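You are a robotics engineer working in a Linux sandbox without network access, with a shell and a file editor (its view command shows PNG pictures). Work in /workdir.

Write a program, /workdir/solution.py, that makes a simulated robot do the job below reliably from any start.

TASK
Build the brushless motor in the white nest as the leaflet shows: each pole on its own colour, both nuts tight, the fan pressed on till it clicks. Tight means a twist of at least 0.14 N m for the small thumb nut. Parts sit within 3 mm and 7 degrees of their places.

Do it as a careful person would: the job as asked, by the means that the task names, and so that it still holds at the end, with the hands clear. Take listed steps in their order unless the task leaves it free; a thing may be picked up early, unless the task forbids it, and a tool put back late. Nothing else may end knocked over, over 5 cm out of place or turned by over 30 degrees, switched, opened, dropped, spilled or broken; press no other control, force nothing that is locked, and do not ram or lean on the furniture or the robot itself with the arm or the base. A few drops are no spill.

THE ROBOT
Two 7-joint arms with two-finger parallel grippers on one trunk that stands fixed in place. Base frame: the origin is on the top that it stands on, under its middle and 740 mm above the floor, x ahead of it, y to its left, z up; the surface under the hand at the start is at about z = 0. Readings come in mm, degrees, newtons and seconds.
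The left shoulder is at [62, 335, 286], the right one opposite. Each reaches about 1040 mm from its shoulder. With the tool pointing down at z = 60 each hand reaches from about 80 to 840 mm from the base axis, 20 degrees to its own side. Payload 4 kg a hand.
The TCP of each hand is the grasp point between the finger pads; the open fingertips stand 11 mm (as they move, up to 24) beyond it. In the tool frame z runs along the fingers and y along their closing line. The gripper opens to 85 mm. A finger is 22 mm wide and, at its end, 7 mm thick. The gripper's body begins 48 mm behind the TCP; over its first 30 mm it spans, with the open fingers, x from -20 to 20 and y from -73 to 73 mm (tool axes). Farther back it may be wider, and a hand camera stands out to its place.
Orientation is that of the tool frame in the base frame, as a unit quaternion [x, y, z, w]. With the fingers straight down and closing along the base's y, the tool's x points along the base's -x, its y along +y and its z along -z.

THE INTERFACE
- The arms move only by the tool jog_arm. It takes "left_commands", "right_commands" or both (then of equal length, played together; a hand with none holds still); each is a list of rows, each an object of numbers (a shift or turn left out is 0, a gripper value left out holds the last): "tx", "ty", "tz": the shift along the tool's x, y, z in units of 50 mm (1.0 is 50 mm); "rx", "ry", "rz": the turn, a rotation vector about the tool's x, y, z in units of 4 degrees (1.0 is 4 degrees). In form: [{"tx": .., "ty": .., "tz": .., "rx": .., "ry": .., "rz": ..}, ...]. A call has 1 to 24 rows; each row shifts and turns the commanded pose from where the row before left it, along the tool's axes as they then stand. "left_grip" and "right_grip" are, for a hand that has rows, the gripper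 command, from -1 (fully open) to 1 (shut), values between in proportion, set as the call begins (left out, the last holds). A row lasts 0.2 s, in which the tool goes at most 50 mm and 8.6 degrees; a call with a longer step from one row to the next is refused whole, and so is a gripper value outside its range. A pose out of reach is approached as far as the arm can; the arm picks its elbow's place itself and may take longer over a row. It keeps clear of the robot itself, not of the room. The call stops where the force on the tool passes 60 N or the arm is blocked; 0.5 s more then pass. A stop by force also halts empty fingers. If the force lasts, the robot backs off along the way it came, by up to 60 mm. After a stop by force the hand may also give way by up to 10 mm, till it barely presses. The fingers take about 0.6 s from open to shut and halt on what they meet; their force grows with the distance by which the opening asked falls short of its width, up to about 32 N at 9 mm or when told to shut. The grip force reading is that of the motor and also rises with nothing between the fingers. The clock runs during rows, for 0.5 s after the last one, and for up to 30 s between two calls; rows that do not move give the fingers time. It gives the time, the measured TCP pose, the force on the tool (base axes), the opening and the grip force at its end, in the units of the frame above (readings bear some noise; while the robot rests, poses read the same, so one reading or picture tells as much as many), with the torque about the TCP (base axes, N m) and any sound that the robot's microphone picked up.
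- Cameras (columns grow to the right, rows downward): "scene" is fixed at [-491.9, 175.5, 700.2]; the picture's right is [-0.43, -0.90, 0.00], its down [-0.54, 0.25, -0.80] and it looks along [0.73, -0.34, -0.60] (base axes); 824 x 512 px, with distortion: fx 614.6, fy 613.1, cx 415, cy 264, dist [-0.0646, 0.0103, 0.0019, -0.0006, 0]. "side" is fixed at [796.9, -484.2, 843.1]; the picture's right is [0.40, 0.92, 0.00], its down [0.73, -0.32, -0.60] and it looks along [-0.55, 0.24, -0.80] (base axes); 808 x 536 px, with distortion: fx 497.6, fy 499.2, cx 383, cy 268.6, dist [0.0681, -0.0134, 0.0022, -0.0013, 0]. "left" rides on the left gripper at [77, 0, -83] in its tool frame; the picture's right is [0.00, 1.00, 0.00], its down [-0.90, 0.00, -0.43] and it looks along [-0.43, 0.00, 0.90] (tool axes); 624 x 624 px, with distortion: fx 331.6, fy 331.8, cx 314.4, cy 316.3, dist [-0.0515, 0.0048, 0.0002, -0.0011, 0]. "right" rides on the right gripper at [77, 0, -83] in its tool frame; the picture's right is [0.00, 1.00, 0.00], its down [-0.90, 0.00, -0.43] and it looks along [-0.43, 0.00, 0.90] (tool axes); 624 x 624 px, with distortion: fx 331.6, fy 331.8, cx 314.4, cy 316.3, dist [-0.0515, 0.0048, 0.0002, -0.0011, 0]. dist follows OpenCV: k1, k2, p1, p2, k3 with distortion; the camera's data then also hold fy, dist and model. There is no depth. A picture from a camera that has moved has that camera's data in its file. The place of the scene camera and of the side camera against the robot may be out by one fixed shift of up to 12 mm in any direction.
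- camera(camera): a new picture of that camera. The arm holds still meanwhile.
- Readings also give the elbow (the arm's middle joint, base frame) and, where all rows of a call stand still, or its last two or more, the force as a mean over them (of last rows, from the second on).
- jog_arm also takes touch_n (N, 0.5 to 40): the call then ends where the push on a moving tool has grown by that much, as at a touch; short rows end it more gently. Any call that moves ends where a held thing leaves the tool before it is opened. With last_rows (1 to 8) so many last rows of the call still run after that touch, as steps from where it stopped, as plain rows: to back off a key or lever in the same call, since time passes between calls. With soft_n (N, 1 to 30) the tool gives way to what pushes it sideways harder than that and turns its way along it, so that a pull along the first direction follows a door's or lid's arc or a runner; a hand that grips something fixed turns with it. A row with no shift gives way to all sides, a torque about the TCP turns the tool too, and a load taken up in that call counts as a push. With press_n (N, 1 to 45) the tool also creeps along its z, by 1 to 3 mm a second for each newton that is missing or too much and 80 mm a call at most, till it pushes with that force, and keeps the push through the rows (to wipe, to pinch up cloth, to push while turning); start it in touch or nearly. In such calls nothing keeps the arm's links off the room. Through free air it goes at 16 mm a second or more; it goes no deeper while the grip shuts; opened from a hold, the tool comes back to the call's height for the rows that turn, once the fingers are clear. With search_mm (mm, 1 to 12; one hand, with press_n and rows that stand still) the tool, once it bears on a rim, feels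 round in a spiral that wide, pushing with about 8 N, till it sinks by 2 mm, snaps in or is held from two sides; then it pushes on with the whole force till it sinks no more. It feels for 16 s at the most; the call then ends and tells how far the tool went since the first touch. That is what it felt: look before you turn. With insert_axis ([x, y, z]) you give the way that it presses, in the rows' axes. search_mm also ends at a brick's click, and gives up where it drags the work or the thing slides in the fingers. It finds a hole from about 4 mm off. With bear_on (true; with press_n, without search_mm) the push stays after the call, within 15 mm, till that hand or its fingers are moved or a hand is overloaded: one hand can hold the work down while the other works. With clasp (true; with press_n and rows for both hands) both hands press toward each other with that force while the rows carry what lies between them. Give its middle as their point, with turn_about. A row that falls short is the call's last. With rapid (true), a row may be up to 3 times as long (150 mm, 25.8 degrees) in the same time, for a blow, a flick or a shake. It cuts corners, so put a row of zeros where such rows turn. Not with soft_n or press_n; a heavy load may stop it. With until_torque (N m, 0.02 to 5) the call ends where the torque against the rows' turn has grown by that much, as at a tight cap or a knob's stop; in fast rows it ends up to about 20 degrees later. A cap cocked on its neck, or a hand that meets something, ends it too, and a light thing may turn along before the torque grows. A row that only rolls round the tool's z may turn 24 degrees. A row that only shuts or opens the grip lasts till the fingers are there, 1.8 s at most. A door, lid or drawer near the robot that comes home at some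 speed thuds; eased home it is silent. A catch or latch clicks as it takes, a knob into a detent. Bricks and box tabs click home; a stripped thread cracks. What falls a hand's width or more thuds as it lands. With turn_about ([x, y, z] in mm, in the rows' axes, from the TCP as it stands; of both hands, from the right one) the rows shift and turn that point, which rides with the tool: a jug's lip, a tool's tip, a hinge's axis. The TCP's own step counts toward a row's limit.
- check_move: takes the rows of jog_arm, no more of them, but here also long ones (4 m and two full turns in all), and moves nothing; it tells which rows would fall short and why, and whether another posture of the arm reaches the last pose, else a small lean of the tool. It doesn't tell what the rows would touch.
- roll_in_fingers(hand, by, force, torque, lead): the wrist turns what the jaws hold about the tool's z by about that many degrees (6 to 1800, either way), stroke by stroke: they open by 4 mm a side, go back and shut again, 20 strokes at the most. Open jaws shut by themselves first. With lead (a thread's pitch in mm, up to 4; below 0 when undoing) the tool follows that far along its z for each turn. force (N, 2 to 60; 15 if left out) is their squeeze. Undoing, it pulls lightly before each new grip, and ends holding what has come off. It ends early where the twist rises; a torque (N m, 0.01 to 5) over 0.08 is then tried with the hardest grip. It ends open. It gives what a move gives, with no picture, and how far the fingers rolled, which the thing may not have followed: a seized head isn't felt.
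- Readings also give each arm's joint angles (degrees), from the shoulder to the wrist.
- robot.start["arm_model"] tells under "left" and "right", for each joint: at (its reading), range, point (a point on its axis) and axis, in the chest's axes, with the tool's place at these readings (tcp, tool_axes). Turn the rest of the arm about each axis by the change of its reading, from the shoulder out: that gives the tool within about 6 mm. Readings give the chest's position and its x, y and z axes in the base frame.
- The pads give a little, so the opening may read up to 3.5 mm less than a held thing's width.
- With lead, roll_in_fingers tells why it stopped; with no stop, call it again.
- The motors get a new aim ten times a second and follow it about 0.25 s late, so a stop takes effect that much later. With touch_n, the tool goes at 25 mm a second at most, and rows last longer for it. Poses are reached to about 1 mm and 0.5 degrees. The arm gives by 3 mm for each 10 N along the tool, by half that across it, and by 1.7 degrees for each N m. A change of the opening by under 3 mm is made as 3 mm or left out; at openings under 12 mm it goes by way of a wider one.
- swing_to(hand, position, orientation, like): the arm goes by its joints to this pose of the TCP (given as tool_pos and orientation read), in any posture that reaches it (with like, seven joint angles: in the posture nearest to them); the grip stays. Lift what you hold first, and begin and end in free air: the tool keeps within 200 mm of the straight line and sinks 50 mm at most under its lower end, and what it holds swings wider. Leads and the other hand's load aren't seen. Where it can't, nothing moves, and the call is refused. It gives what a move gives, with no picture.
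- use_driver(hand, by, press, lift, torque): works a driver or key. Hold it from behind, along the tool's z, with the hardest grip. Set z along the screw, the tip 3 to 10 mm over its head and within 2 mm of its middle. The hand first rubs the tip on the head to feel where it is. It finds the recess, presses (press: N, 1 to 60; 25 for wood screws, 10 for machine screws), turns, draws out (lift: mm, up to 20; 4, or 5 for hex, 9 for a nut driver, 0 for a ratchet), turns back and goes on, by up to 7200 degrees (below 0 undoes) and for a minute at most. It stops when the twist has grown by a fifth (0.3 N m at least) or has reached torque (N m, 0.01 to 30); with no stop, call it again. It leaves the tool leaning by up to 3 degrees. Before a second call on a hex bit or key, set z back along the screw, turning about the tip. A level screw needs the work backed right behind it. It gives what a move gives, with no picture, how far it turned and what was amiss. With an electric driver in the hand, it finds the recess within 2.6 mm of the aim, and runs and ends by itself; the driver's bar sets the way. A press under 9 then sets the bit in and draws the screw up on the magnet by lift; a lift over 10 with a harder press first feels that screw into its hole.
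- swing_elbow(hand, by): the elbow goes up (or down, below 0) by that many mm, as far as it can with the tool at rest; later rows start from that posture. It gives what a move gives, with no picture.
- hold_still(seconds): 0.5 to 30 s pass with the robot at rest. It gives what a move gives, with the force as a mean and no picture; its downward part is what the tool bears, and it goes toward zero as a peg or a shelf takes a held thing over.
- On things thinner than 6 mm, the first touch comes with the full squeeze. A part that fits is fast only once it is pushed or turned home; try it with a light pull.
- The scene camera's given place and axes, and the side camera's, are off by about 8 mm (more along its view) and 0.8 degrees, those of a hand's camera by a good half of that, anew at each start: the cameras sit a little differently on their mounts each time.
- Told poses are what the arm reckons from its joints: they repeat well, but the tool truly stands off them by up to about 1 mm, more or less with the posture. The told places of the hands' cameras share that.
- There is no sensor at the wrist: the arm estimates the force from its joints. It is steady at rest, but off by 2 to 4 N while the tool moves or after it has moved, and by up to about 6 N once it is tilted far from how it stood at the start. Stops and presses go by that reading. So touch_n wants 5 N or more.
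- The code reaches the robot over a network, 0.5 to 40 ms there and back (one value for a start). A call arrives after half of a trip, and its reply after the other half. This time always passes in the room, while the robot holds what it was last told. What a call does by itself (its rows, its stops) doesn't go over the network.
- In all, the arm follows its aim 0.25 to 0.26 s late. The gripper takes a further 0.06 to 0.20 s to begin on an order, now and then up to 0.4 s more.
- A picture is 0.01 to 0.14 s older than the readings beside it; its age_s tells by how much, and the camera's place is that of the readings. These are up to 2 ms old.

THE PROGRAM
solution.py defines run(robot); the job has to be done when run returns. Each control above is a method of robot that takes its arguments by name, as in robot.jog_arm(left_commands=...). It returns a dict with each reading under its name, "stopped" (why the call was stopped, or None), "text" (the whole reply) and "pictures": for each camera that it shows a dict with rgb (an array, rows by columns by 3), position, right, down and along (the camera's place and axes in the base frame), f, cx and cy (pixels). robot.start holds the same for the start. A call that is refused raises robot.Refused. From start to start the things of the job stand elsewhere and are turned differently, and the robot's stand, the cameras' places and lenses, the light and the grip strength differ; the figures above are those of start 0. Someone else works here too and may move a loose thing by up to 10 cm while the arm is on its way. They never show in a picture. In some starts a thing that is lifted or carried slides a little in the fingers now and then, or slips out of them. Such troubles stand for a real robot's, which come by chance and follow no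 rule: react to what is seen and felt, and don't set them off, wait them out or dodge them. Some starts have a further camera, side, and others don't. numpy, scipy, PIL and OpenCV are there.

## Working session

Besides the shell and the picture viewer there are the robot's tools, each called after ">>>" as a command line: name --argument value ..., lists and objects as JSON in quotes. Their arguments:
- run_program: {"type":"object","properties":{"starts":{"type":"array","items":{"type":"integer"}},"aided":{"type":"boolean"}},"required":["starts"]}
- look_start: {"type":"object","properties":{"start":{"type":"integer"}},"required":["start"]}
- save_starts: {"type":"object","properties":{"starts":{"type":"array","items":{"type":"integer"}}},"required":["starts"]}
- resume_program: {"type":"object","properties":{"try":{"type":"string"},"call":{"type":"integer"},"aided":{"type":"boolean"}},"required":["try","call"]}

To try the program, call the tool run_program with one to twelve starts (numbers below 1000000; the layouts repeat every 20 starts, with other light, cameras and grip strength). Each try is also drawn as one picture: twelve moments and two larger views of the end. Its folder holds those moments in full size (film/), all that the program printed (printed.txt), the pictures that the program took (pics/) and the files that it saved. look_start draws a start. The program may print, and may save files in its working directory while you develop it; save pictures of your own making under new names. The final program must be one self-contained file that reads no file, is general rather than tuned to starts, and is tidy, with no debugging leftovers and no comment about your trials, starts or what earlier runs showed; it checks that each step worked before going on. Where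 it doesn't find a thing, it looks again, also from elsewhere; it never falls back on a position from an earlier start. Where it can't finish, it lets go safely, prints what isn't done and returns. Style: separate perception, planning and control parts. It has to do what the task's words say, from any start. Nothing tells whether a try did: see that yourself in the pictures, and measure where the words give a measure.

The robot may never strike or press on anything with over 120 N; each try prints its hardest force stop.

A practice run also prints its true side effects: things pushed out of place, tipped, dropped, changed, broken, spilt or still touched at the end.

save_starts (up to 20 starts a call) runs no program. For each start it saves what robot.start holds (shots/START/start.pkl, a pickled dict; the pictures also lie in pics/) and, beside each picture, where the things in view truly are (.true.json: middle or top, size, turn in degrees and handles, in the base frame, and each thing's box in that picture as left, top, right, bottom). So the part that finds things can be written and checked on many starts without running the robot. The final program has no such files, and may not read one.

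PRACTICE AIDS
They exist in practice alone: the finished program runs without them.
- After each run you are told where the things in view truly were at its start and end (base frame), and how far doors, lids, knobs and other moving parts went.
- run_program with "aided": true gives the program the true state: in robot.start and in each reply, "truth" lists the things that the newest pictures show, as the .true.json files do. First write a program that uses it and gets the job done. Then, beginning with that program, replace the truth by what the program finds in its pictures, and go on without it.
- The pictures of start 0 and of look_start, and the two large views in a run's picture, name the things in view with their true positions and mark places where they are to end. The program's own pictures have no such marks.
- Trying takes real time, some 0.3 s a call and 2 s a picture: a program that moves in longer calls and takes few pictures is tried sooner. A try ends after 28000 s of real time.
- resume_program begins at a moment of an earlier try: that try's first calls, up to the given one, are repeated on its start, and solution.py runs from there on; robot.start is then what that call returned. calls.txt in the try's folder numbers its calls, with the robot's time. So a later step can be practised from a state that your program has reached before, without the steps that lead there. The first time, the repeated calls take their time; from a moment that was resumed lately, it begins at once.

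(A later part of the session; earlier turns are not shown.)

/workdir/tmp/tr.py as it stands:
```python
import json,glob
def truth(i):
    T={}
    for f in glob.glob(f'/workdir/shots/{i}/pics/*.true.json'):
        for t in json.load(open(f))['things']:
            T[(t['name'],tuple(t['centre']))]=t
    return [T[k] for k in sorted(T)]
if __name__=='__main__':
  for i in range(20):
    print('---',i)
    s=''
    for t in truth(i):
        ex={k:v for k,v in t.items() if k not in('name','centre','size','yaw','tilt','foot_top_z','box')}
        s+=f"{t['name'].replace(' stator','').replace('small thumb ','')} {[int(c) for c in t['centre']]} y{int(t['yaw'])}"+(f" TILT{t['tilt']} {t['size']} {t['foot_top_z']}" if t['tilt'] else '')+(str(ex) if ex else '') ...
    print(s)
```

```bash
cd /workdir; cat src/a_base.py src/b_vision.py
```

```text
"""Builds the brushless motor in the white nest, step by step as the leaflet shows.

The file has five parts: geometry, perception, planning, control and the job itself.
Lengths are in mm and angles in degrees; places are in the robot's base frame.
"""
import functools
import heapq
import itertools

import cv2
import numpy as np
from scipy.spatial.transform import Rotation

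# ======================================================================================
# Geometry: poses and simple shapes
# ======================================================================================

UP = np.array([0.0, 0.0, 1.0])


def vec(*values):
    return np.array(values, float)


def norm(v):
    return np.linalg.norm(v, axis=-1)


def wrap(angle, period=360.0):
    return (angle + period / 2) % period - period / 2


def bearing_of(v):
    return float(np.degrees(np.arctan2(v[1], v[0])))


def heading(angle):
    return vec(np.cos(np.radians(angle)), np.sin(np.radians(angle)), 0)


def rot(x=0.0, y=0.0, z=0.0):
    """The matrix of a rotation vector."""
    return cv2.Rodrigues(np.radians(vec(x, y, z)))[0]


def rotvec(matrix):
    return Rotation.from_matrix(matrix).as_rotvec(degrees=True)


def squared_up(matrix):
    """The rotation nearest to a matrix of rounded numbers."""
    u, _, vt = np.linalg.svd(matrix)
    return u @ vt


class Pose:
    """A place and an orientation; `a @ b` chains poses, `a @ points` moves points."""

    def __init__(self, p=(0, 0, 0), R=None):
        self.p = np.array(p, float)
        self.R = np.eye(3) if R is None else R

    def __matmul__(self, other):
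        if isinstance(other, Pose):
            return Pose(self @ other.p, self.R @ other.R)
        return np.asarray(other, float) @ self.R.T + self.p

    @property
    def inv(self):
        return Pose(-self.R.T @ self.p, self.R.T)

    @property
    def yaw(self):
        return bearing_of(self.R[:, 1]) - 90

    @property
    def tilt(self):
        return float(np.degrees(np.arccos(np.clip(self.R[2, 2], -1, 1))))

    def shifted(self, v):
        return Pose(self.p + v, self.R)

    def raised(self, dz):
        return self.shifted(dz * UP)

    def at_height(self, z):
        return self.raised(z - self.p[2])

    def turned(self, R, about):
        return Pose(about + R @ (self.p - about), R @ self.R)


def upright(p, yaw=0.0):
    return Pose(p, rot(z=yaw))


def pointing_down(p, yaw, pitch=0.0):
    """A tool pose. The hand camera looks towards `yaw`; a positive pitch lifts the camera."""
    return Pose(p, rot(z=yaw) @ rot(y=pitch) @ np.diag([-1.0, 1.0, -1.0]))


def circle(r, z, x=0.0, n=48):
    a = np.arange(n) * 2 * np.pi / n
    return np.c_[x + r * np.cos(a), r * np.sin(a), np.full(n, float(z))]


def cylinder(r, z0, z1, x=0.0, n=48):
    return np.r_[circle(r, z0, x, n), circle(r, z1, x, n)]


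def prism(outline, z0, z1):
    return np.array([(x, y, z) for z in (z0, z1) for x, y in outline], float)


def box(x0, x1, y0, y1, z0, z1):
    return prism(list(itertools.product((x0, x1), (y0, y1))), z0, z1)


def loft(*sections, step=8.0):
    """Points on the skin of a body whose sections are rectangles (z, x0, x1, y0, y1)."""
    points = []
    for first, last in itertools.pairwise(sections):
        for z, x0, x1, y0, y1 in np.linspace(first, last, int(abs(last[0] - first[0]) / step) + 2):
            xs, ys = (np.linspace(a, b, int((b - a) / step) + 2) for a, b in ((x0, x1), (y0, y1)))
            points += [(x, y, z) for x in xs for y in ys if x in (x0, x1) or y in (y0, y1) or z == sections[0][0]]
    return np.array(points)


class Block:
    """A box with rounded upright edges; with neither length nor width it is a cylinder."""

    def __init__(self, radius, z0, z1, x=0.0, half=(0, 0), pose=Pose()):
        self.radius, self.z0, self.z1, self.half = radius, z0, z1, vec(*half)
        self.pose = pose @ Pose((x, 0, 0))

    def at(self, pose):
        return Block(self.radius, self.z0, self.z1, 0.0, self.half, pose @ self.pose)

    def distance(self, points):
        q = (points - self.pose.p) @ self.pose.R
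        beside = np.abs(q[..., :2]) - self.half
        beside = norm(np.maximum(beside, 0)) + np.minimum(beside.max(-1), 0) - self.radius
        above = np.maximum(self.z0 - q[..., 2], q[..., 2] - self.z1)
        return np.hypot(np.maximum(beside, 0), np.maximum(above, 0)) + np.minimum(np.maximum(beside, above), 0)

    @property
    def points(self):
        ring = circle(1.0, 0, n=16) @ rot(z=11.25).T
        ring = self.radius * ring[:, :2] + np.sign(ring[:, :2]) * self.half
        return self.pose @ np.array([(x, y, z) for z in np.linspace(self.z0, self.z1, 4) for x, y in ring])


def distance_to(blocks, points):
    return np.min([block.distance(points) for block in blocks], 0)


# ======================================================================================
# Perception: cameras and the fitting of outlines
# ======================================================================================

CAMERA_PLACE = vec(77, 0, -83)


def fingertip(opening):
    """How far the fingertips stand beyond the TCP at this opening."""
    return float(np.interp(opening, (0, 12, 21, 32, 43, 54, 64, 75, 85),
                           (23.8, 24.1, 24.0, 23.2, 22.0, 20.2, 17.9, 14.6, 10.8)))


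def finger_solids(opening):
    """Convex pieces that cover the gripper as its own camera sees it, in the tool frame."""
    tip, half = fingertip(opening), opening / 2
    solids = [box(-22, 22, -45, 45, -100, -46)]
    for side in (np.diag([1.0, 1, 1]), np.diag([1.0, -1, 1])):
        pad = np.r_[box(-11, 11, half, half + 7, tip - 39, tip - 3.5), box(-7, 7, half, half + 7, tip, tip)]
        bone = box(-8, 8, half + 6, half + 14, tip - 39, tip - 6)
        links = np.r_[box(-16, 16, half + 4, half + 33, tip - 58, tip - 39), box(-20, 20, 5, 76, -75, -60)]
        solids += [pad @ side, bone @ side, links @ side]
    return solids


class Mount:
    """How a hand camera sits on its tool: as told, and as it truly does."""

    def __init__(self, told):
        self.told = told
        self.true = told


class View:
    """A picture from a hand camera, with the tool pose and the opening it was taken at."""

    def __init__(self, picture, mount, opening):
        self.rgb = np.asarray(picture["rgb"])
        self.mount, self.opening = mount, opening
        self.tool = camera_pose(picture) @ mount.told.inv
        self.lens = np.array([[picture["f"], 0, picture["cx"]],
                              [0, picture.get("fy", picture["f"]), picture["cy"]], [0, 0, 1]], float)
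        self.dist = np.array(picture.get("dist", np.zeros(5)), float)
        self._clear = None

    @property
    def camera(self):
        return self.tool @ self.mount.true

    def project(self, points):
        """Pixels of points; what lies behind or far beside the camera lands outside the picture."""
        c = self.camera.inv @ points
        depth = np.maximum(c[..., 2], 1e-3)
        x, y = np.clip(c[..., 0] / depth, -1.8, 1.8), np.clip(c[..., 1] / depth, -1.8, 1.8)
        k1, k2, p1, p2, k3 = self.dist
        r2 = x * x + y * y
        gain = 1 + r2 * (k1 + r2 * (k2 + r2 * k3))
        x, y = (x * gain + 2 * p1 * x * y + p2 * (r2 + 2 * x * x),
                y * gain + p1 * (r2 + 2 * y * y) + 2 * p2 * x * y)
        return np.stack([self.lens[0, 0] * x + self.lens[0, 2], self.lens[1, 1] * y + self.lens[1, 2]], -1)

    def on_level(self, pixels, z):
        """Where the lines of sight through these pixels meet the level z."""
        flat = cv2.undistortPoints(np.asarray(pixels, float).reshape(-1, 1, 2), self.lens, self.dist)
        camera = self.camera
        rays = np.c_[flat.reshape(-1, 2), np.ones(len(flat))] @ camera.R.T
        return camera.p + rays * ((z - camera.p[2]) / np.minimum(rays[:, 2], -1e-3))[:, None]

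    def covered_by(self, solids, margin):
        """The mask of the pixels within `margin` of the given convex solids."""
        mask = np.zeros(self.rgb.shape[:2], np.uint8)
        for solid in solids:
            hull = cv2.convexHull(np.round(16 * self.project(solid)).astype(np.int32))
            cv2.fillConvexPoly(mask, hull, 1, shift=4)
        return cv2.dilate(mask, disc(margin)) > 0

    @property
    def clear(self):
        """The mask of the pixels that the gripper does not hide."""
        if self._clear is None or self._clear[0] is not self.mount.true:
            margin = 14 if self.mount.true is self.mount.told else 3
            mask = ~self.covered_by([self.tool @ s for s in finger_solids(self.opening)], margin)
            mask[:3], mask[-3:], mask[:, :3], mask[:, -3:] = False, False, False, False
            self._clear = (self.mount.true, mask)
        return self._clear[1]

    def colours(self, pixels, method=cv2.INTER_LINEAR):
        """The colours at a two-dimensional array of pixels."""
        pixels = pixels.astype(np.float32)
        return cv2.remap(self.rgb.astype(np.float32), pixels[..., 0], pixels[..., 1], method)


def camera_pose(picture):
    return Pose(picture["position"], squared_up(np.c_[picture["right"], picture["down"], picture["along"]]))


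def disc(radius):
    return cv2.getStructuringElement(cv2.MORPH_ELLIPSE, (2 * radius + 1, 2 * radius + 1))


def mask_at(mask, pixels):
    col = np.clip(np.round(pixels[..., 0]).astype(int), 0, mask.shape[1] - 1)
    row = np.clip(np.round(pixels[..., 1]).astype(int), 0, mask.shape[0] - 1)
    return mask[row, col]


def tone(*weights):
    """A measure of colour that is a weighted sum of red, green and blue."""
    return lambda rgb: rgb @ np.array(weights, np.float32)


LIGHT, DARK = tone(1 / 3, 1 / 3, 1 / 3), tone(-1 / 3, -1 / 3, -1 / 3)
PALE, NOT_GREEN, WARM = tone(0.7, -0.2, 0.3), tone(0.7, -1.2, 0.5), tone(0.8, -0.8, 0)
HUES = {"red": tone(0.7, -0.5, -0.2), "yellow": tone(0.5, 0.2, -0.7), "blue": tone(-0.3, -0.5, 0.8)}


def vivid(rgb):
    return rgb.max(-1) - rgb.min(-1)


def dull(rgb):
    return -vivid(rgb)


class Outline:
    """The outline of a convex solid, inside which `measure` is higher than around it.

    `where` picks the stretches to use, from their points and the eye in the part's frame;
    `behind` lists solids of the same part that may hide them.
    """

    def __init__(self, solid, measure, where=None, behind=()):
        self.solid, self.measure, self.where, self.behind = solid, measure, where, list(behind)

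    def samples(self, view, pose, step):
        """Points along the outline in the part's frame, and its outward normals in the picture."""
        pixels = view.project(pose @ self.solid)
        first = cv2.convexHull(pixels.astype(np.float32), returnPoints=False)[:, 0]
        second = np.roll(first, -1)
        sides = pixels[second] - pixels[first]
        lengths = np.maximum(norm(sides), 1e-6)
        ends = np.r_[0, np.cumsum(lengths)]
        along = np.arange(step / 2, ends[-1], step)
        k = np.searchsorted(ends, along, "right") - 1
        share = ((along - ends[k]) / lengths[k])[:, None]
        eye = pose.inv @ view.camera.p
        a, b = self.solid[first[k]], self.solid[second[k]]
        near, far = norm(a - eye)[:, None], norm(b - eye)[:, None]
        points = a + (b - a) * share * near / (share * near + (1 - share) * far)
        normals = np.c_[sides[k, 1], -sides[k, 0]] / lengths[k, None]
        if np.sum((pixels[first[k]] - pixels.mean(0)) * normals) < 0:
            normals = -normals
        keep = np.ones(len(points), bool) if self.where is None else self.where(points, eye)
        if self.behind and keep.any():
            hidden = view.covered_by([pose @ s for s in self.behind], 1)
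            keep &= ~mask_at(hidden, view.project(pose @ points))
        return points[keep], normals[keep]


def find_edges(view, pixels, normals, reach, measure):
    """How far along each normal the measure drops most steeply, and whether it clearly does."""
    steps = np.arange(-reach - 1.5, reach + 1.51, 0.5)
    profile = measure(view.colours(pixels[:, None] + steps[None, :, None] * normals[:, None], cv2.INTER_CUBIC))
    drop = profile[:, :-4] + profile[:, 1:-3] - profile[:, 3:-1] - profile[:, 4:]
    steps = steps[2:-2]
    rows = np.arange(len(drop))
    k = np.argmax(drop[:, 1:-1] * np.exp(-0.5 * (steps[1:-1] / reach) ** 2), 1) + 1
    for _ in range(2):
        k = np.clip(k + (drop[rows, k + 1] > drop[rows, k]) - (drop[rows, k - 1] > drop[rows, k]), 1, len(steps) - 2)
    before, peak, after = drop[rows, k - 1], drop[rows, k], drop[rows, k + 1]
    offsets = steps[k] + 0.25 * (before - after) / np.minimum(before - 2 * peak + after, -1e-3)
    return offsets, (peak > 14) & (peak >= before) & (peak >= after)


def match_outlines(model, pose, view, reach, hiders, step):
    """Model points with their normals, the edges found for them, and how many were sought."""
    usable = view.clear & ~view.covered_by(hiders, 2) if len(hiders) else view.clear
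    found, sought = [(np.zeros((0, 3)), np.zeros((0, 2)), np.zeros((0, 2)))], 0
    for outline in model:
        points, normals = outline.samples(view, pose, step)
        pixels = view.project(pose @ points)
        keep = mask_at(usable, pixels)
        if keep.any():
            points, normals, pixels = points[keep], normals[keep], pixels[keep]
            offsets, good = find_edges(view, pixels, normals, reach, outline.measure)
            found.append((points[good], normals[good], (pixels + offsets[:, None] * normals)[good]))
            sought += len(points)
    return *(np.concatenate(column) for column in zip(*found)), sought


class Fit:
    """A fitted pose, the share of the model's outlines seen there, and their length in pixels."""

    def __init__(self, pose, score, length):
        self.pose, self.score, self.length = pose, score, length


ON_LEVEL = (10, 10, 0, 0, 0, 20)
FREE = (10, 10, 10, 20, 20, 20)


def fit_pose(model, pose, views, freedom=ON_LEVEL, reaches=(6, 4, 2.5, 2), pivot=(0, 0, 0),
             axes=None, hiders=(), mount_freedom=(0,) * 6, step=1.5):
    """Moves a model till its outlines lie on the edges in the views.

    `freedom` tells how far the pose may be off along and about `axes` (the base's if left
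    out), turning about `pivot` in the part's frame; `mount_freedom` does so for the camera.
    """
    axes = np.eye(3) if axes is None else axes
    spread = vec(*freedom, *mount_freedom)
    free = spread > 0
    prior = np.diag(1 / spread[free] ** 2)
    moved, score, length = np.zeros(12), 0.0, 0.0
    for reach in reaches:
        centre = pose @ pivot
        slopes, errors, sought = [], [], 0
        for view in views:
            points, normals, edges, count = match_outlines(model, pose, view, reach, hiders, step)
            points = pose @ points
            pixels = view.project(points)
            g = np.stack([np.sum((view.project(points + 0.01 * e) - pixels) * normals, 1) / 0.01
                          for e in np.eye(3)], 1)
            slopes.append(np.c_[g @ axes, np.radians(np.cross(points - centre, g)) @ axes, -g @ view.tool.R,
                                -np.radians(np.cross(points - view.camera.p, g)) @ view.tool.R])
            errors.append(np.sum((pixels - edges) * normals, 1))
            sought += count
        slope, error = np.concatenate(slopes)[:, free], np.concatenate(errors)
        if len(error) < 8:
            return Fit(pose, 0.0, sought * step)
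        change = np.zeros(free.sum())
        for scale in np.maximum(reach * vec(1, 0.6, 0.4, 0.3, 0.2, 0.2), 0.5):
            weight = (1 + ((error + slope @ change) / scale) ** 2) ** -1.5
            change = -np.linalg.solve(slope.T @ (weight[:, None] * slope) + prior,
                                      slope.T @ (weight * error) + prior @ moved[free])
        score, length = float(np.sum(np.abs(error + slope @ change) < 0.9) / sought), sought * step
        delta = np.zeros(12)
        delta[free] = change
        moved += delta
        pose = pose.turned(rot(*(axes @ delta[3:6])), centre).shifted(axes @ delta[:3])
        if free[6:].any():
            mount = views[0].mount
            mount.true = Pose(mount.true.p + delta[6:9], rot(*delta[9:]) @ mount.true.R)
    return Fit(pose, score, length)
```

```bash
cd /workdir; cat src/c_models.py src/c_scene.py
```

```text
# ======================================================================================
# Perception: what the parts look like. Each has its origin in the middle of its foot.
# ======================================================================================

NEST_TOP = 32.0
STUD_X = 36.0
POLE_RADIUS = 19.0          # from the motor's axis to the middle of a pole


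def nest_model():
    outlines = []
    normal = heading(54.3)[:2]
    along = vec(normal[1], -normal[0])
    section = ((0, 0), (5.9, 0), (5.9, 6), (2, 6), (0, 4.1))
    for mirror in itertools.product((1, -1), repeat=2):
        block = [(*((vec(28.5, 14.6) + out * normal + end * along) * mirror), NEST_TOP + z)
                 for out, z in section for end in (-7.95, 7.95)]
        outlines.append(Outline(np.array(block), DARK))
    return outlines


def diamond(z0, z1):
    return np.r_[cylinder(28, z0, z1), cylinder(7, z0, z1, STUD_X), cylinder(7, z0, z1, -STUD_X)]


def flange_posts():
    return [solid for x in (STUD_X, -STUD_X) for solid in (cylinder(5, 8, 57, x, 12), cylinder(3, 57, 73, x, 12))]


def front_flange_model():
    floor, rim = 8.2, 14.0

    def in_pocket(points, _):
        return np.abs(wrap(np.degrees(np.arctan2(points[:, 1], points[:, 0])), 60)) > 9

    def wall(sign):
        return lambda points, eye: in_pocket(points, eye) & (sign * np.sum(points * (eye - points) * (1, 1, 0), 1) > 0)

    def mid_rib(points, _):
        return np.abs(norm(points[:, :2]) - 18) < 3.2

    posts = flange_posts()
    outlines = [Outline(cylinder(12.8, floor, rim - 1), dull, in_pocket, posts),
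                Outline(circle(23.4, floor), vivid, wall(-1), posts),
                Outline(circle(23.7, rim), vivid, wall(1), posts)]
    for angle in range(0, 360, 60):
        rib = np.r_[box(12, 24, -1.0, 1.0, floor, rim - 1), box(12, 24, -0.4, 0.4, rim, rim)]
        outlines.append(Outline(rib @ rot(z=angle).T, dull, mid_rib, posts))
    return outlines


def wedge(inner, outer, gap, z0, z1):
    end = np.radians(30) - np.arcsin(gap / outer)
    half = inner * np.tan(np.radians(30)) - gap / np.cos(np.radians(30))
    arc = [(outer * np.cos(a), outer * np.sin(a)) for a in np.linspace(-end, end, 9)]
    return prism(arc + [(inner, half), (inner, -half)], z0, z1) - (POLE_RADIUS, 0, 0)


POLE_CAP = wedge(13, 24.8, 0.35, 32, 36)
POLE_BODY = wedge(13, 24.8, 0.35, 6, 36)
POLE_COLLAR = wedge(13, 24.8, 0.35, 6, 7.6)
POLE_FOOT = wedge(13.5, 23.3, 1.4, 0, 6)


def pole_model(colour):
    return [Outline(POLE_CAP, HUES[colour])]


class Pinch:
    """Where on a part the fingers may close: the pads' middle, their line and the width."""

    def __init__(self, centre, angle, width):
        self.centre, self.axis, self.width = vec(*centre), heading(angle), width


def all_round(z, width, x=0.0):
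    return [Pinch((x, 0, z), angle, width) for angle in range(0, 180, 15)]


class Kind:
    """A kind of part. It is fitted by one of its `holds`; `others` serve to move it about."""

    def __init__(self, name, model, blocks, holds, others=(), count=1, is_round=True):
        self.name, self.model, self.blocks, self.count, self.is_round = name, model, blocks, count, is_round
        self.holds, self.pinches = holds, [*holds, *others]
        self.points = np.concatenate([block.points for block in blocks])


def diamond_blocks(height):
    return [Block(28, 0, height), Block(7, 0, height, half=(STUD_X, 0)), Block(14, 0, height, half=(20, 0))]


FRONT_FLANGE = Kind(
    "front flange", front_flange_model(),
    [*diamond_blocks(8), Block(25, 8, 14), *(Block(r, 8, top, x) for x in (STUD_X, -STUD_X) for r, top in ((5, 57), (3, 73)))],
    [Pinch((0, 0, 7.2), 90, 56)], all_round(48, 9.5, STUD_X) + all_round(48, 9.5, -STUD_X), is_round=False)
POLES = {colour: Kind(
    colour + " pole", pole_model(colour), [Block(4, 0, 36, half=(2, 8))], [Pinch((0, 0, 32), 0, 12)],
    [Pinch((0, 0, 22), angle, 12) for angle in (0, -20, 20)] + [Pinch((2.6, 0, 22), 90, 24)], count=2, is_round=False)
    for colour in HUES}
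ROTOR = Kind("rotor", [Outline(cylinder(11.4, 31, 54), DARK)], [Block(11.5, 28, 54), Block(4.5, 0, 69), Block(3, 69, 100)],
             all_round(80, 6))
RING = Kind("connection ring", [Outline(cylinder(23.8, 4, 12), WARM)], [Block(24, 0, 12)], all_round(10.5, 47.6))
HOUSING = Kind("housing", [Outline(cylinder(28, 0, 48), DARK)], [Block(28, 0, 48)], all_round(36, 56))
BEARING = Kind("bearing", [Outline(circle(9.1, 7), DARK), Outline(circle(5.3, 7), LIGHT)], [Block(11, 0, 7)], all_round(7.2, 22))
REAR_FLANGE = Kind("rear flange", [Outline(diamond(0, 9), PALE)], diamond_blocks(9), [Pinch((0, 0, 7.5), 90, 56)],
                   [Pinch((0, 0, 7.5), 90 + angle, 56) for angle in (-25, 25)], is_round=False)
NUT = Kind("thumb nut", [Outline(circle(9.8, 13), tone(1, 0, -0.3))], [Block(10, 0, 13)], all_round(9, 20), count=2)
FAN = Kind("fan", [Outline(cylinder(22, 0, 2), PALE)], [Block(22, 0, 15)], all_round(7.5, 44))
KINDS = [FRONT_FLANGE, *POLES.values(), ROTOR, RING, HOUSING, BEARING, REAR_FLANGE, NUT, FAN]


class Thing:
    """A part of some kind at some pose."""

    def __init__(self, kind, pose):
        self.kind, self.pose = kind, pose

    @property
    def blocks(self):
        return [block.at(self.pose) for block in self.kind.blocks]

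    @property
    def points(self):
        return self.pose @ self.kind.points

    @property
    def middle(self):
        return self.points.mean(0)

    @property
    def stands(self):
        return self.pose.tilt < 6


NEST_BLOCKS = [Block(47, 0, NEST_TOP), Block(0, 0, 9, half=(59, 52))]
STAND_BLOCKS = [Block(14, 0, 34)]
LEAFLET_SLOPE, LEAFLET_SIZE = 60.0, (306.0, 420.0)
LEAFLET_BLOCK = Block(0, -120, 0, LEAFLET_SIZE[0] / 2, vec(*LEAFLET_SIZE) / 2, Pose(R=rot(y=-LEAFLET_SLOPE)))
MAST_BLOCKS = [Block(46, 0, 46, -7), Block(36, 46, 92, -3), Block(8, 90, 117, -28, (73, 15)), Block(33, 88, 123, -78),
               Block(20, 0, 700, pose=Pose((0, 0, 100), rot(y=-14.5)))]


class Scene:
    """What is known of the bench."""

    def __init__(self, shoulders):
        self.shoulders = shoulders
        self.nest = self.leaflet = self.stand = None
        self.loose, self.built = [], []

    def obstacles(self, arm, without=None):
        blocks = list(MAST_BLOCKS)
        for shoulder in self.shoulders:
            own = norm(shoulder - arm.shoulder) < 1
            blocks.append(Block(58, 0, 340 if own else 780, pose=Pose(shoulder * (1, 1, 0))))
        for pose, shapes in ((self.nest, NEST_BLOCKS), (self.leaflet, [LEAFLET_BLOCK]), (self.stand, STAND_BLOCKS)):
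            blocks += [shape.at(pose) for shape in shapes if pose is not None]
        return blocks + [block for thing in self.loose + self.built if thing is not without for block in thing.blocks]

    def is_bare(self, points):
        return np.ones(len(points), bool)
```

```bash
cd /workdir; cat src/d_plan.py src/e_control.py dev/dbg.py dev/build.py tmp/t5.py
```

```text
# ======================================================================================
# Planning: postures, clear ways, grips and free places
# ======================================================================================

class Kinematics:
    """One arm's joints, from the model that the robot tells at the start."""

    def __init__(self, start, side):
        model = start["arm_model"][side]
        chest = Pose(start["chest position"], squared_up(np.array(start["chest axes"]).T))
        self.sign = 1 if side == "left" else -1
        self.at = np.array(model["at"])
        self.limits = np.array(model["range"]) + vec(4, 4, 4, 10, 4, 4, 8)[:, None] * (1, -1)
        self.limits[3, 1] += 6
        self.points = chest @ model["point"]
        self.axes = np.array(model["axis"]) @ chest.R.T
        self.axes /= norm(self.axes)[:, None]
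        self.tool = chest @ Pose(model["tcp"], squared_up(np.array(model["tool_axes"]).T))
        self.shoulder = vec(*self.points[0, :2], self.points[1, 2])
        self.lengths = norm(np.diff([*self.points[1::2], self.tool.p], axis=0))

    def forward(self, joints):
        """The tool pose, and a point on each joint's axis with that axis."""
        link, points, axes = Pose(), [], []
        for point, axis, turn in zip(self.points, self.axes, joints - self.at):
            points.append(link @ point)
            axes.append(link.R @ axis)
            link = link @ Pose().turned(rot(*(axis * turn)), point)
        return link @ self.tool, np.array(points), np.array(axes)

    def posture(self, tool):
        """Joint angles with the elbow on top and off all limits, or None where there are none."""
        upper, fore, hand = self.lengths
        wrist = tool.p - hand * tool.R[:, 2] - self.shoulder
        span = norm(wrist)
        if not upper - fore < span < upper + fore:
            return None
        lift = np.arccos((upper ** 2 + span ** 2 - fore ** 2) / (2 * upper * span))
        bend = np.arccos((span ** 2 - upper ** 2 - fore ** 2) / (2 * upper * fore))
        joints = np.degrees(vec(-self.sign * np.arctan2(wrist[1], wrist[0]), np.arccos(wrist[2] / span) - lift,
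                                0, bend, 0, 0, 0))
        straight, _, axes = self.forward(joints)
        lean = np.cross(straight.R[:, 2], tool.R[:, 2])
        joints[4] = wrap(np.degrees(np.arctan2(lean @ np.cross(axes[4], axes[5]), lean @ axes[5])), 180)
        straight, _, axes = self.forward(joints)
        joints[5] = np.degrees(np.arctan2(lean @ axes[5], straight.R[:, 2] @ tool.R[:, 2]))
        bent, _, axes = self.forward(joints)
        joints[6] = rotvec(tool.R @ bent.R.T) @ axes[6]
        return self.posture_near(tool, joints, vec(1, 1, 0.05, 1, 1, 1, 1))

    def posture_near(self, tool, joints, mobility=np.ones(7)):
        """The posture for a pose that the arm comes to from the given one."""
        for _ in range(15):
            now, points, axes = self.forward(joints)
            error = np.r_[tool.p - now.p, 300 * np.radians(rotvec(tool.R @ now.R.T))]
            if norm(error) < 1:
                joints = wrap(joints)
                return joints if np.all((self.limits[:, 0] < joints) & (joints < self.limits[:, 1])) else None
            slope = np.r_[np.cross(axes, now.p - points).T, 300 * axes.T] * mobility
            change = mobility * np.degrees(slope.T @ np.linalg.solve(slope @ slope.T + 25 * np.eye(6), error))
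            joints = joints + change * min(1, 25 / np.abs(change).max())
        return None

    def strain(self, joints):
        """A cost for postures near the limits, where the arm moves less truly."""
        return max(0, joints[3] - 132) + 0.3 * max(0, 35 - joints[3]) + 0.3 * max(0, abs(joints[6]) - 150)


HAND_BODY = np.concatenate([
    loft((-48, -20, 20, -30, 30), (-70, -32, 32, -42, 42), (-100, -38, 38, -42, 42), step=10),
    loft((-83, 58, 98, -16, 16), (-116, 38, 98, -16, 16), step=10),
    loft((-135, 30, 80, -48, 48), (-172, 30, 80, -48, 48), step=12),
    *(circle(46, z, n=20) for z in range(-110, -300, -15))])
ARM_RADIUS = 52.0


@functools.cache
def hand_shape(opening):
    """Points on the fingers and on the rest of the hand, in the tool frame."""
    tip, half = fingertip(opening), opening / 2
    pad = loft((tip, -6, 6, half, half + 7), (tip - 1.5, -9.6, 9.6, half, half + 7),
               (tip - 5, -11, 11, half, half + 7), (tip - 38, -11, 11, half, half + 7), step=6)
    bone = loft((tip - 6, -7.5, 7.5, half + 7, half + 13.5), (tip - 38, -7.5, 7.5, half + 7, half + 13.5))
    wide = 68 + opening / 11
    links = loft((tip - 39, -16, 16, half + 2, half + 33), (tip - 52, -20, 20, half, half + 40),
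                 (-62, -20, 20, 10, wide), (-90, -20, 20, 10, wide - 8))
    finger = np.r_[pad, bone]
    return np.r_[finger, finger * (1, -1, 1)], np.r_[links, links * (1, -1, 1), HAND_BODY]


class Sweeper:
    """Tells how near an arm, its hand and the load in it come to the obstacles."""

    def __init__(self, arm, obstacles, opening, load=np.zeros((0, 3))):
        self.arm, self.obstacles = arm, obstacles
        self.shape = np.concatenate([*hand_shape(round(opening)), load])
        self.centres = np.array([b.pose @ (0, 0, (b.z0 + b.z1) / 2) for b in obstacles])
        self.sizes = np.array([np.hypot(norm(b.half) + b.radius, (b.z1 - b.z0) / 2) for b in obstacles])

    def gap(self, points, radius=0.0):
        """The least distance of balls round these points from the obstacles, up to 60 mm."""
        outside = np.maximum(np.maximum(points.min(0) - self.centres, self.centres - points.max(0)), 0)
        near = np.nonzero(norm(outside) - self.sizes - radius < 60)[0]
        return min([60.0, *(self.obstacles[k].distance(points).min() - radius for k in near)])

    def at_pose(self, tool):
        return self.gap(tool @ self.shape)

    def at_posture(self, joints):
        tool, points, _ = self.arm.forward(joints)
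        links = np.r_[np.linspace(points[2], points[3], 5), np.linspace(points[3], points[5], 9)]
        hand = tool @ self.shape
        return min(self.gap(hand), self.gap(links, ARM_RADIUS), hand[:, 2].min())

    def along_line(self, start, end):
        count = int(norm(end.p - start.p) / 12) + 2
        return min(self.at_pose(Pose(p, start.R)) for p in np.linspace(start.p, end.p, count))

    def swing_is_clear(self, start, end):
        """Whether a move by the joints keeps its distance, as far as its ends let it."""
        margin = np.clip(min(self.at_posture(start), self.at_posture(end)) - 4, 6, 24)
        count = int(np.max(np.abs(end - start) * (1, 1, 1, 0.7, 0.4, 0.5, 0.2)) / 2.5) + 2
        shares = sorted(np.linspace(0, 1, count), key=lambda share: abs(share - 0.5))
        return all(self.at_posture(start + share * (end - start)) >= margin for share in shares)


def swing_time(start, end):
    return 1.5 + np.abs(end - start).max() / 20


def plan_way(sweeper, here, joints, goal):
    """The quickest clear way to a pose, as legs (pose, posture); straight legs have no posture."""
    arm = sweeper.arm
    last = arm.posture(goal)
    if last is None:
        return None

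    def stops_over(pose, solve):
        margin = min(sweeper.at_pose(pose) - 1, 6)
        for rise in (30, 60, 100, 150, 220):
            posture = solve(pose.raised(rise))
            if posture is None or sweeper.along_line(pose, pose.raised(rise)) < margin:
                return
            yield pose.raised(rise), posture, 1 + rise / 100

    starts = [(here, joints, 0.0), *stops_over(here, lambda pose: arm.posture_near(pose, joints))]
    ends = [(goal, last, 0.0), *stops_over(goal, arm.posture)]
    vias = []
    for pose, radius, z in itertools.product((here, goal), (170, 260, 400), (260, 380)):
        azimuth = bearing_of(pose.p - arm.shoulder)
        via = pointing_down(arm.shoulder + radius * heading(azimuth), pose.yaw).at_height(z)
        posture = arm.posture(via)
        if posture is not None and sweeper.at_posture(posture) > 24:
            vias.append((via, posture, None))
    stops = starts + vias + ends
    queue = [(stop[2], (k,)) for k, stop in enumerate(starts)]
    heapq.heapify(queue)
    reached = set()
    while queue:
        time, way = heapq.heappop(queue)
        posture = stops[way[-1]][1]
        if way[-1] in reached or (len(way) > 1 and not sweeper.swing_is_clear(stops[way[-2]][1], posture)):
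            continue
        reached.add(way[-1])
        if way[-1] >= len(starts) + len(vias):
            legs = [(stops[way[0]][0], None)] * (way[0] > 0) + [stops[k][:2] for k in way[1:]]
            return legs + [(goal, None)] * (legs[-1][0] is not goal)
        for k in range(len(starts), len(stops)):
            heapq.heappush(queue, (time + swing_time(posture, stops[k][1]) + (stops[k][2] or 0), (*way, k)))
    return None


PAD_DEPTH = 6.0             # from a fingertip to the point of the pad that a pinch names
PITCHES = (0, 10, -10, 20, -20, 30, -30, 40, 50, 60)


class Grip:
    """One way to take a thing: a pinch, the side the camera is on, and the tool's pitch."""

    def __init__(self, pinch, side, pitch):
        self.pinch, self.side, self.pitch = pinch, side, pitch
        self.opening = min(pinch.width + 16, 85)

    def tool(self, thing):
        """The tool's pose, with the fingertips kept off what the thing rests on."""
        yaw = bearing_of(thing.pose.R @ self.pinch.axis) + 90 * self.side
        tool = pointing_down(thing.pose @ self.pinch.centre, yaw, self.pitch)
        tool = tool @ Pose((0, 0, PAD_DEPTH - fingertip(self.pinch.width)))
        lowest = (tool @ hand_shape(round(self.pinch.width))[0])[:, 2].min()
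        return tool.raised(max(0, max(thing.points[:, 2].min(), 0) + 1 - lowest))

    def approach(self, thing):
        """The pose from which the hand looks at the thing and then goes straight to it."""
        tool = self.tool(thing)
        return tool @ Pose((0, 0, (tool.inv @ thing.points)[:, 2].min() - fingertip(self.opening) - 35))


def grips_on(thing, pinches, pitches):
    return [Grip(pinch, side, pitch) for pinch in pinches if abs((thing.pose.R @ pinch.axis)[2]) < 0.62
            for side in (1, -1) for pitch in pitches]


def grip_cost(scene, arm, thing, grip):
    """How awkward a grip is, with the posture for it; None where it cannot be done."""
    tool, approach = grip.tool(thing), grip.approach(thing)
    postures = [arm.posture(pose) for pose in (tool, approach, tool.raised(30))]
    if any(posture is None or abs(posture[6] - postures[0][6]) > 40 for posture in postures):
        return None
    fingers, body = (tool @ points for points in hand_shape(round(grip.opening)))
    if min(distance_to(thing.blocks, body).min(), body[:, 2].min() - 2) < 3:
        return None
    obstacles = scene.obstacles(arm, without=thing)
    sweeper = Sweeper(arm, obstacles, grip.opening)
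    loaded = Sweeper(arm, obstacles, grip.pinch.width)
    gap = min(sweeper.along_line(tool, approach), sweeper.at_posture(postures[1]),
              loaded.along_line(tool, tool.raised(30)))
    if gap < 1.5:
        return None
    sight = np.linspace(approach @ CAMERA_PLACE, thing.middle, 25)[:-3]
    low = fingers[fingers[:, 2] < 10]
    return (sum(map(arm.strain, postures[:2])) + abs(grip.pitch) / 5 + 2 * max(0, 10 - gap)
            + 0.7 * max(0, 12 - sweeper.gap(sight)) + (25 * (1 - scene.is_bare(low).mean()) if len(low) else 0)), postures[1]


# ======================================================================================
# Control: one hand's moves
# ======================================================================================

class Trouble(Exception):
    """A step did not go as planned; the job looks again and goes on from what it finds."""


class Dropped(Trouble):
    """The held part left the fingers."""


class Hand:
    """Moves one arm and its gripper, and keeps its latest readings."""

    def __init__(self, robot, side):
        self.robot, self.side = robot, side
        self.arm = Kinematics(robot.start, side)
        self.mount = Mount(Pose(CAMERA_PLACE, self.arm.tool.R.T @ camera_pose(robot.start["pictures"][side]).R))
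        self.load = None            # the held thing, with its pose in the tool frame
        self.aim = None
        self.read(robot.start)

    def read(self, reply):
        self.reply = reply
        self.pose = Pose(reply[self.side + "_tool_pos"],
                         Rotation.from_quat(reply[self.side + "_orientation"]).as_matrix())
        self.force = np.array(reply[self.side + "_wrist_force"], float)
        self.opening = float(reply[self.side + "_gripper_width"])
        self.joints = np.array(reply[self.side + "_joint angles"], float)
        if reply["stopped"] or self.aim is None or norm(self.aim.p - self.pose.p) > 2:
            self.aim = self.pose
        if self.load is not None and (self.opening < 2.5 or "left the tool" in str(reply["stopped"])):
            raise Dropped(f"the {self.load.kind.name} slipped out of the fingers")
        return not reply["stopped"]

    def look(self):
        return View(self.robot.camera(camera=self.side)["pictures"][self.side], self.mount, self.opening)

    def swing(self, goal, joints):
        reply = self.robot.swing_to(hand=self.side, position=goal.p.tolist(), like=joints.tolist(),
                                    orientation=Rotation.from_matrix(goal.R).as_quat().tolist())
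        self.aim = goal
        return self.read(reply)

    def jog(self, rows, grip=None, **options):
        if grip is not None:
            options[self.side + "_grip"] = grip
        return self.read(self.robot.jog_arm(**{self.side + "_commands": rows}, **options))

    def move(self, goal, step=30.0, **options):
        """Goes straight to a pose; tells whether it got there without a stop."""
        start = self.aim
        turn = rotvec(start.R.T @ goal.R)
        count = int(min(24, max(1, np.ceil(norm(goal.p - start.p) / step), np.ceil(norm(turn) / 6))))
        rows = []
        for k in range(count):
            shift = (goal.p - start.p) @ start.R @ rot(*(turn * k / count)) / count
            rows.append(dict(zip(("tx", "ty", "tz", "rx", "ry", "rz"), np.r_[shift / 50, turn / count / 4].tolist())))
        self.aim = goal
        return self.jog(rows, **options)

    def feel_down(self, depth, force=6.0, step=1.5):
        """Goes down by at most `depth`; tells whether something was touched on the way."""
        return not self.move(self.aim.raised(-depth), step, touch_n=force)

    def home_in(self, goal):
        """Comes down on a pose in short steps, taking out what the arm is off sideways."""
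        bias = np.zeros(3)
        for height in (3.0, 1.5, 0.0):
            self.move(goal.raised(height).shifted(bias))
            bias += 0.7 * (goal.p - self.pose.p) * (1, 1, 0)

    def set_opening(self, opening):
        self.jog([{}], grip=float(np.clip(1 - opening / 42.5, -1, 1)))

    def release(self, extra):
        self.load = None
        self.set_opening(self.opening + extra)

    def travel(self, scene, goal):
        """Goes to a pose by a way that is clear of all known things."""
        load = np.zeros((0, 3)) if self.load is None else self.load.points
        sweeper = Sweeper(self.arm, scene.obstacles(self.arm), self.opening, load)
        legs = plan_way(sweeper, self.pose, self.joints, goal)
        if legs is None:
            raise Trouble("no clear way was found")
        for pose, joints in legs:
            if not (self.move(pose) if joints is None else self.swing(pose, joints)):
                raise Trouble("the arm was stopped on its way")


from core import *
import pickle, glob, os
np.set_printoptions(precision=2, suppress=True, linewidth=200)
def log(*a):
    with open('log.txt', 'a') as f: print(*a, file=f)
def fmt(P): return f"{P.p} yaw {wrap(P.yaw):.1f} tilt {min(P.tilt,180-P.tilt):.2f}"
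def draw(v, items, centre=None, size=160, sc=3, g=0.75, label=''):
    """items: [(model, pose)]"""
    c = items[0][1] @ [0, 0, 10] if centre is None else np.array(centre, float)
    u = np.round(v.project(c) - size // 2).astype(int)
    im = cv2.warpAffine(v.rgb, np.array([[sc, 0, -sc * u[0]], [0, sc, -sc * u[1]]], float), (int(size * sc),) * 2, flags=cv2.INTER_CUBIC)
    im = (255 * (im / 255.) ** g).astype(np.uint8)
    for model, pose in items:
        for o in model:
            P, n = o.samples(v, pose, 2.0); px = v.project(pose @ P); ok = mask_at(v.clear, px)
            for p in (px[ok] - u) * sc: cv2.circle(im, tuple(np.round(p * 16).astype(int)), 12, (255, 0, 255), -1, cv2.LINE_AA, 4)
    im = np.ascontiguousarray(im[::-1, ::-1])
    cv2.putText(im, label, (3, 14), 0, 0.5, (255, 255, 0), 1)
    return im
def tile(ims, cols):
    h = max(i.shape[0] for i in ims); w = max(i.shape[1] for i in ims)
    ims = [cv2.copyMakeBorder(i, 0, h - i.shape[0], 0, w - i.shape[1], 0) for i in ims]
    while len(ims) % cols: ims.append(np.zeros_like(ims[0]))
    return np.vstack([np.hstack(ims[i:i + cols]) for i in range(0, len(ims), cols)])
def save(ims, cols, name='/workdir/tmp/a.png'): cv2.imwrite(name, tile(list(ims), min(cols, len(ims)))[..., ::-1])
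def rundir(run): return sorted(glob.glob(f'/workdir/runs/{run}*'))[0]
class Counter:
    """wraps the robot: counts calls"""
    def __init__(s, robot, n=0): s.r, s.n, s.start, s.Refused, s.truth = robot, n, robot.start, robot.Refused, robot.start.get('truth')
    def __getattr__(s, name):
        f = getattr(s.r, name)
        def call(**k):
            s.n += 1
            r = f(**k)
            if r.get('truth'): s.truth = r['truth']
            return r
        return call
    def tr(s, name): return [(t['centre'], t['yaw'], t['tilt']) for t in s.truth if name in t['name']]
import glob, sys
src = ''.join(open(f).read() for f in sorted(glob.glob('/workdir/src/*.py')))
open('/workdir/dev/core.py', 'w').write(src.rstrip() + '\n')
if len(sys.argv) > 1 and sys.argv[1] == 'final':
    open('/workdir/solution.py', 'w').write(src.rstrip() + '\n')
import sys,time; sys.path.insert(0,'/workdir/dev'); sys.path.insert(0,'/workdir/tmp')
from dbg import *
from tr import truth
def kind_of(name):
    for k in KINDS:
        if k.name.split()[-1]==name.split()[-1] and (k.name.split()[0]==name.split()[0] or name.split()[-1] not in('pole','flange')): return k
def truth_scene(T, arms):
    sc=Scene([a.shoulder for a in arms])
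    for t in T:
        if 'leaf' in t['name']: sc.leaflet=upright([*t['centre'][:2],0],t['yaw']+90)@Pose((-96,0,0)); continue
        k=kind_of(t['name']); R=rot(z=t['yaw'])
        if t['tilt']>20: R=R@rot(y=t['tilt'])
        h=k.points[:,2].max(); sc.loose.append(Thing(k,Pose(np.array(t['centre'])-R@[0,0,h/2],R) if t['tilt']>20 else upright([*t['centre'][:2],t['foot_top_z'][0]],t['yaw'])))
        if k is ROTOR:
            b=t['yaw']+90; sc.stand=upright([*t['centre'][:2],0]); sc.nest=upright(sc.stand.p-rot(z=b)@[95,125,0],b+90)
    return sc
if __name__=='__main__':
  for i in range(20):
    s=pickle.load(open(f'shots/{i}/start.pkl','rb')); arms=[Kinematics(s,k) for k in('left','right')]
    sc=truth_scene(truth(i),arms); t0=time.time(); out=''
    for th in sc.loose:
        best=[]
        for arm in arms:
            c=[r[0] for g in grips_on(th,th.kind.holds,(0,)) if (r:=grip_cost(sc,arm,th,g))] if th.stands else []
            best.append(min(c) if c else None)
        if all(b is None or b>10 for b in best):
            c=[(round(r[0],1),arm.sign,g.pitch,g.pinch.width) for arm in arms for g in grips_on(th,th.kind.pinches,PITCHES) if (r:=grip_cost(sc,arm,th,g))]
            out+=f" {th.kind.name}{th.pose.p[:2].astype(int)}{'' if th.stands else ' LYING'} {[b and round(b) for b in best]} any:{[tuple(map(float,x)) for x in sorted(c)[:1]]};"
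    print(i,round(time.time()-t0,1),out)
```

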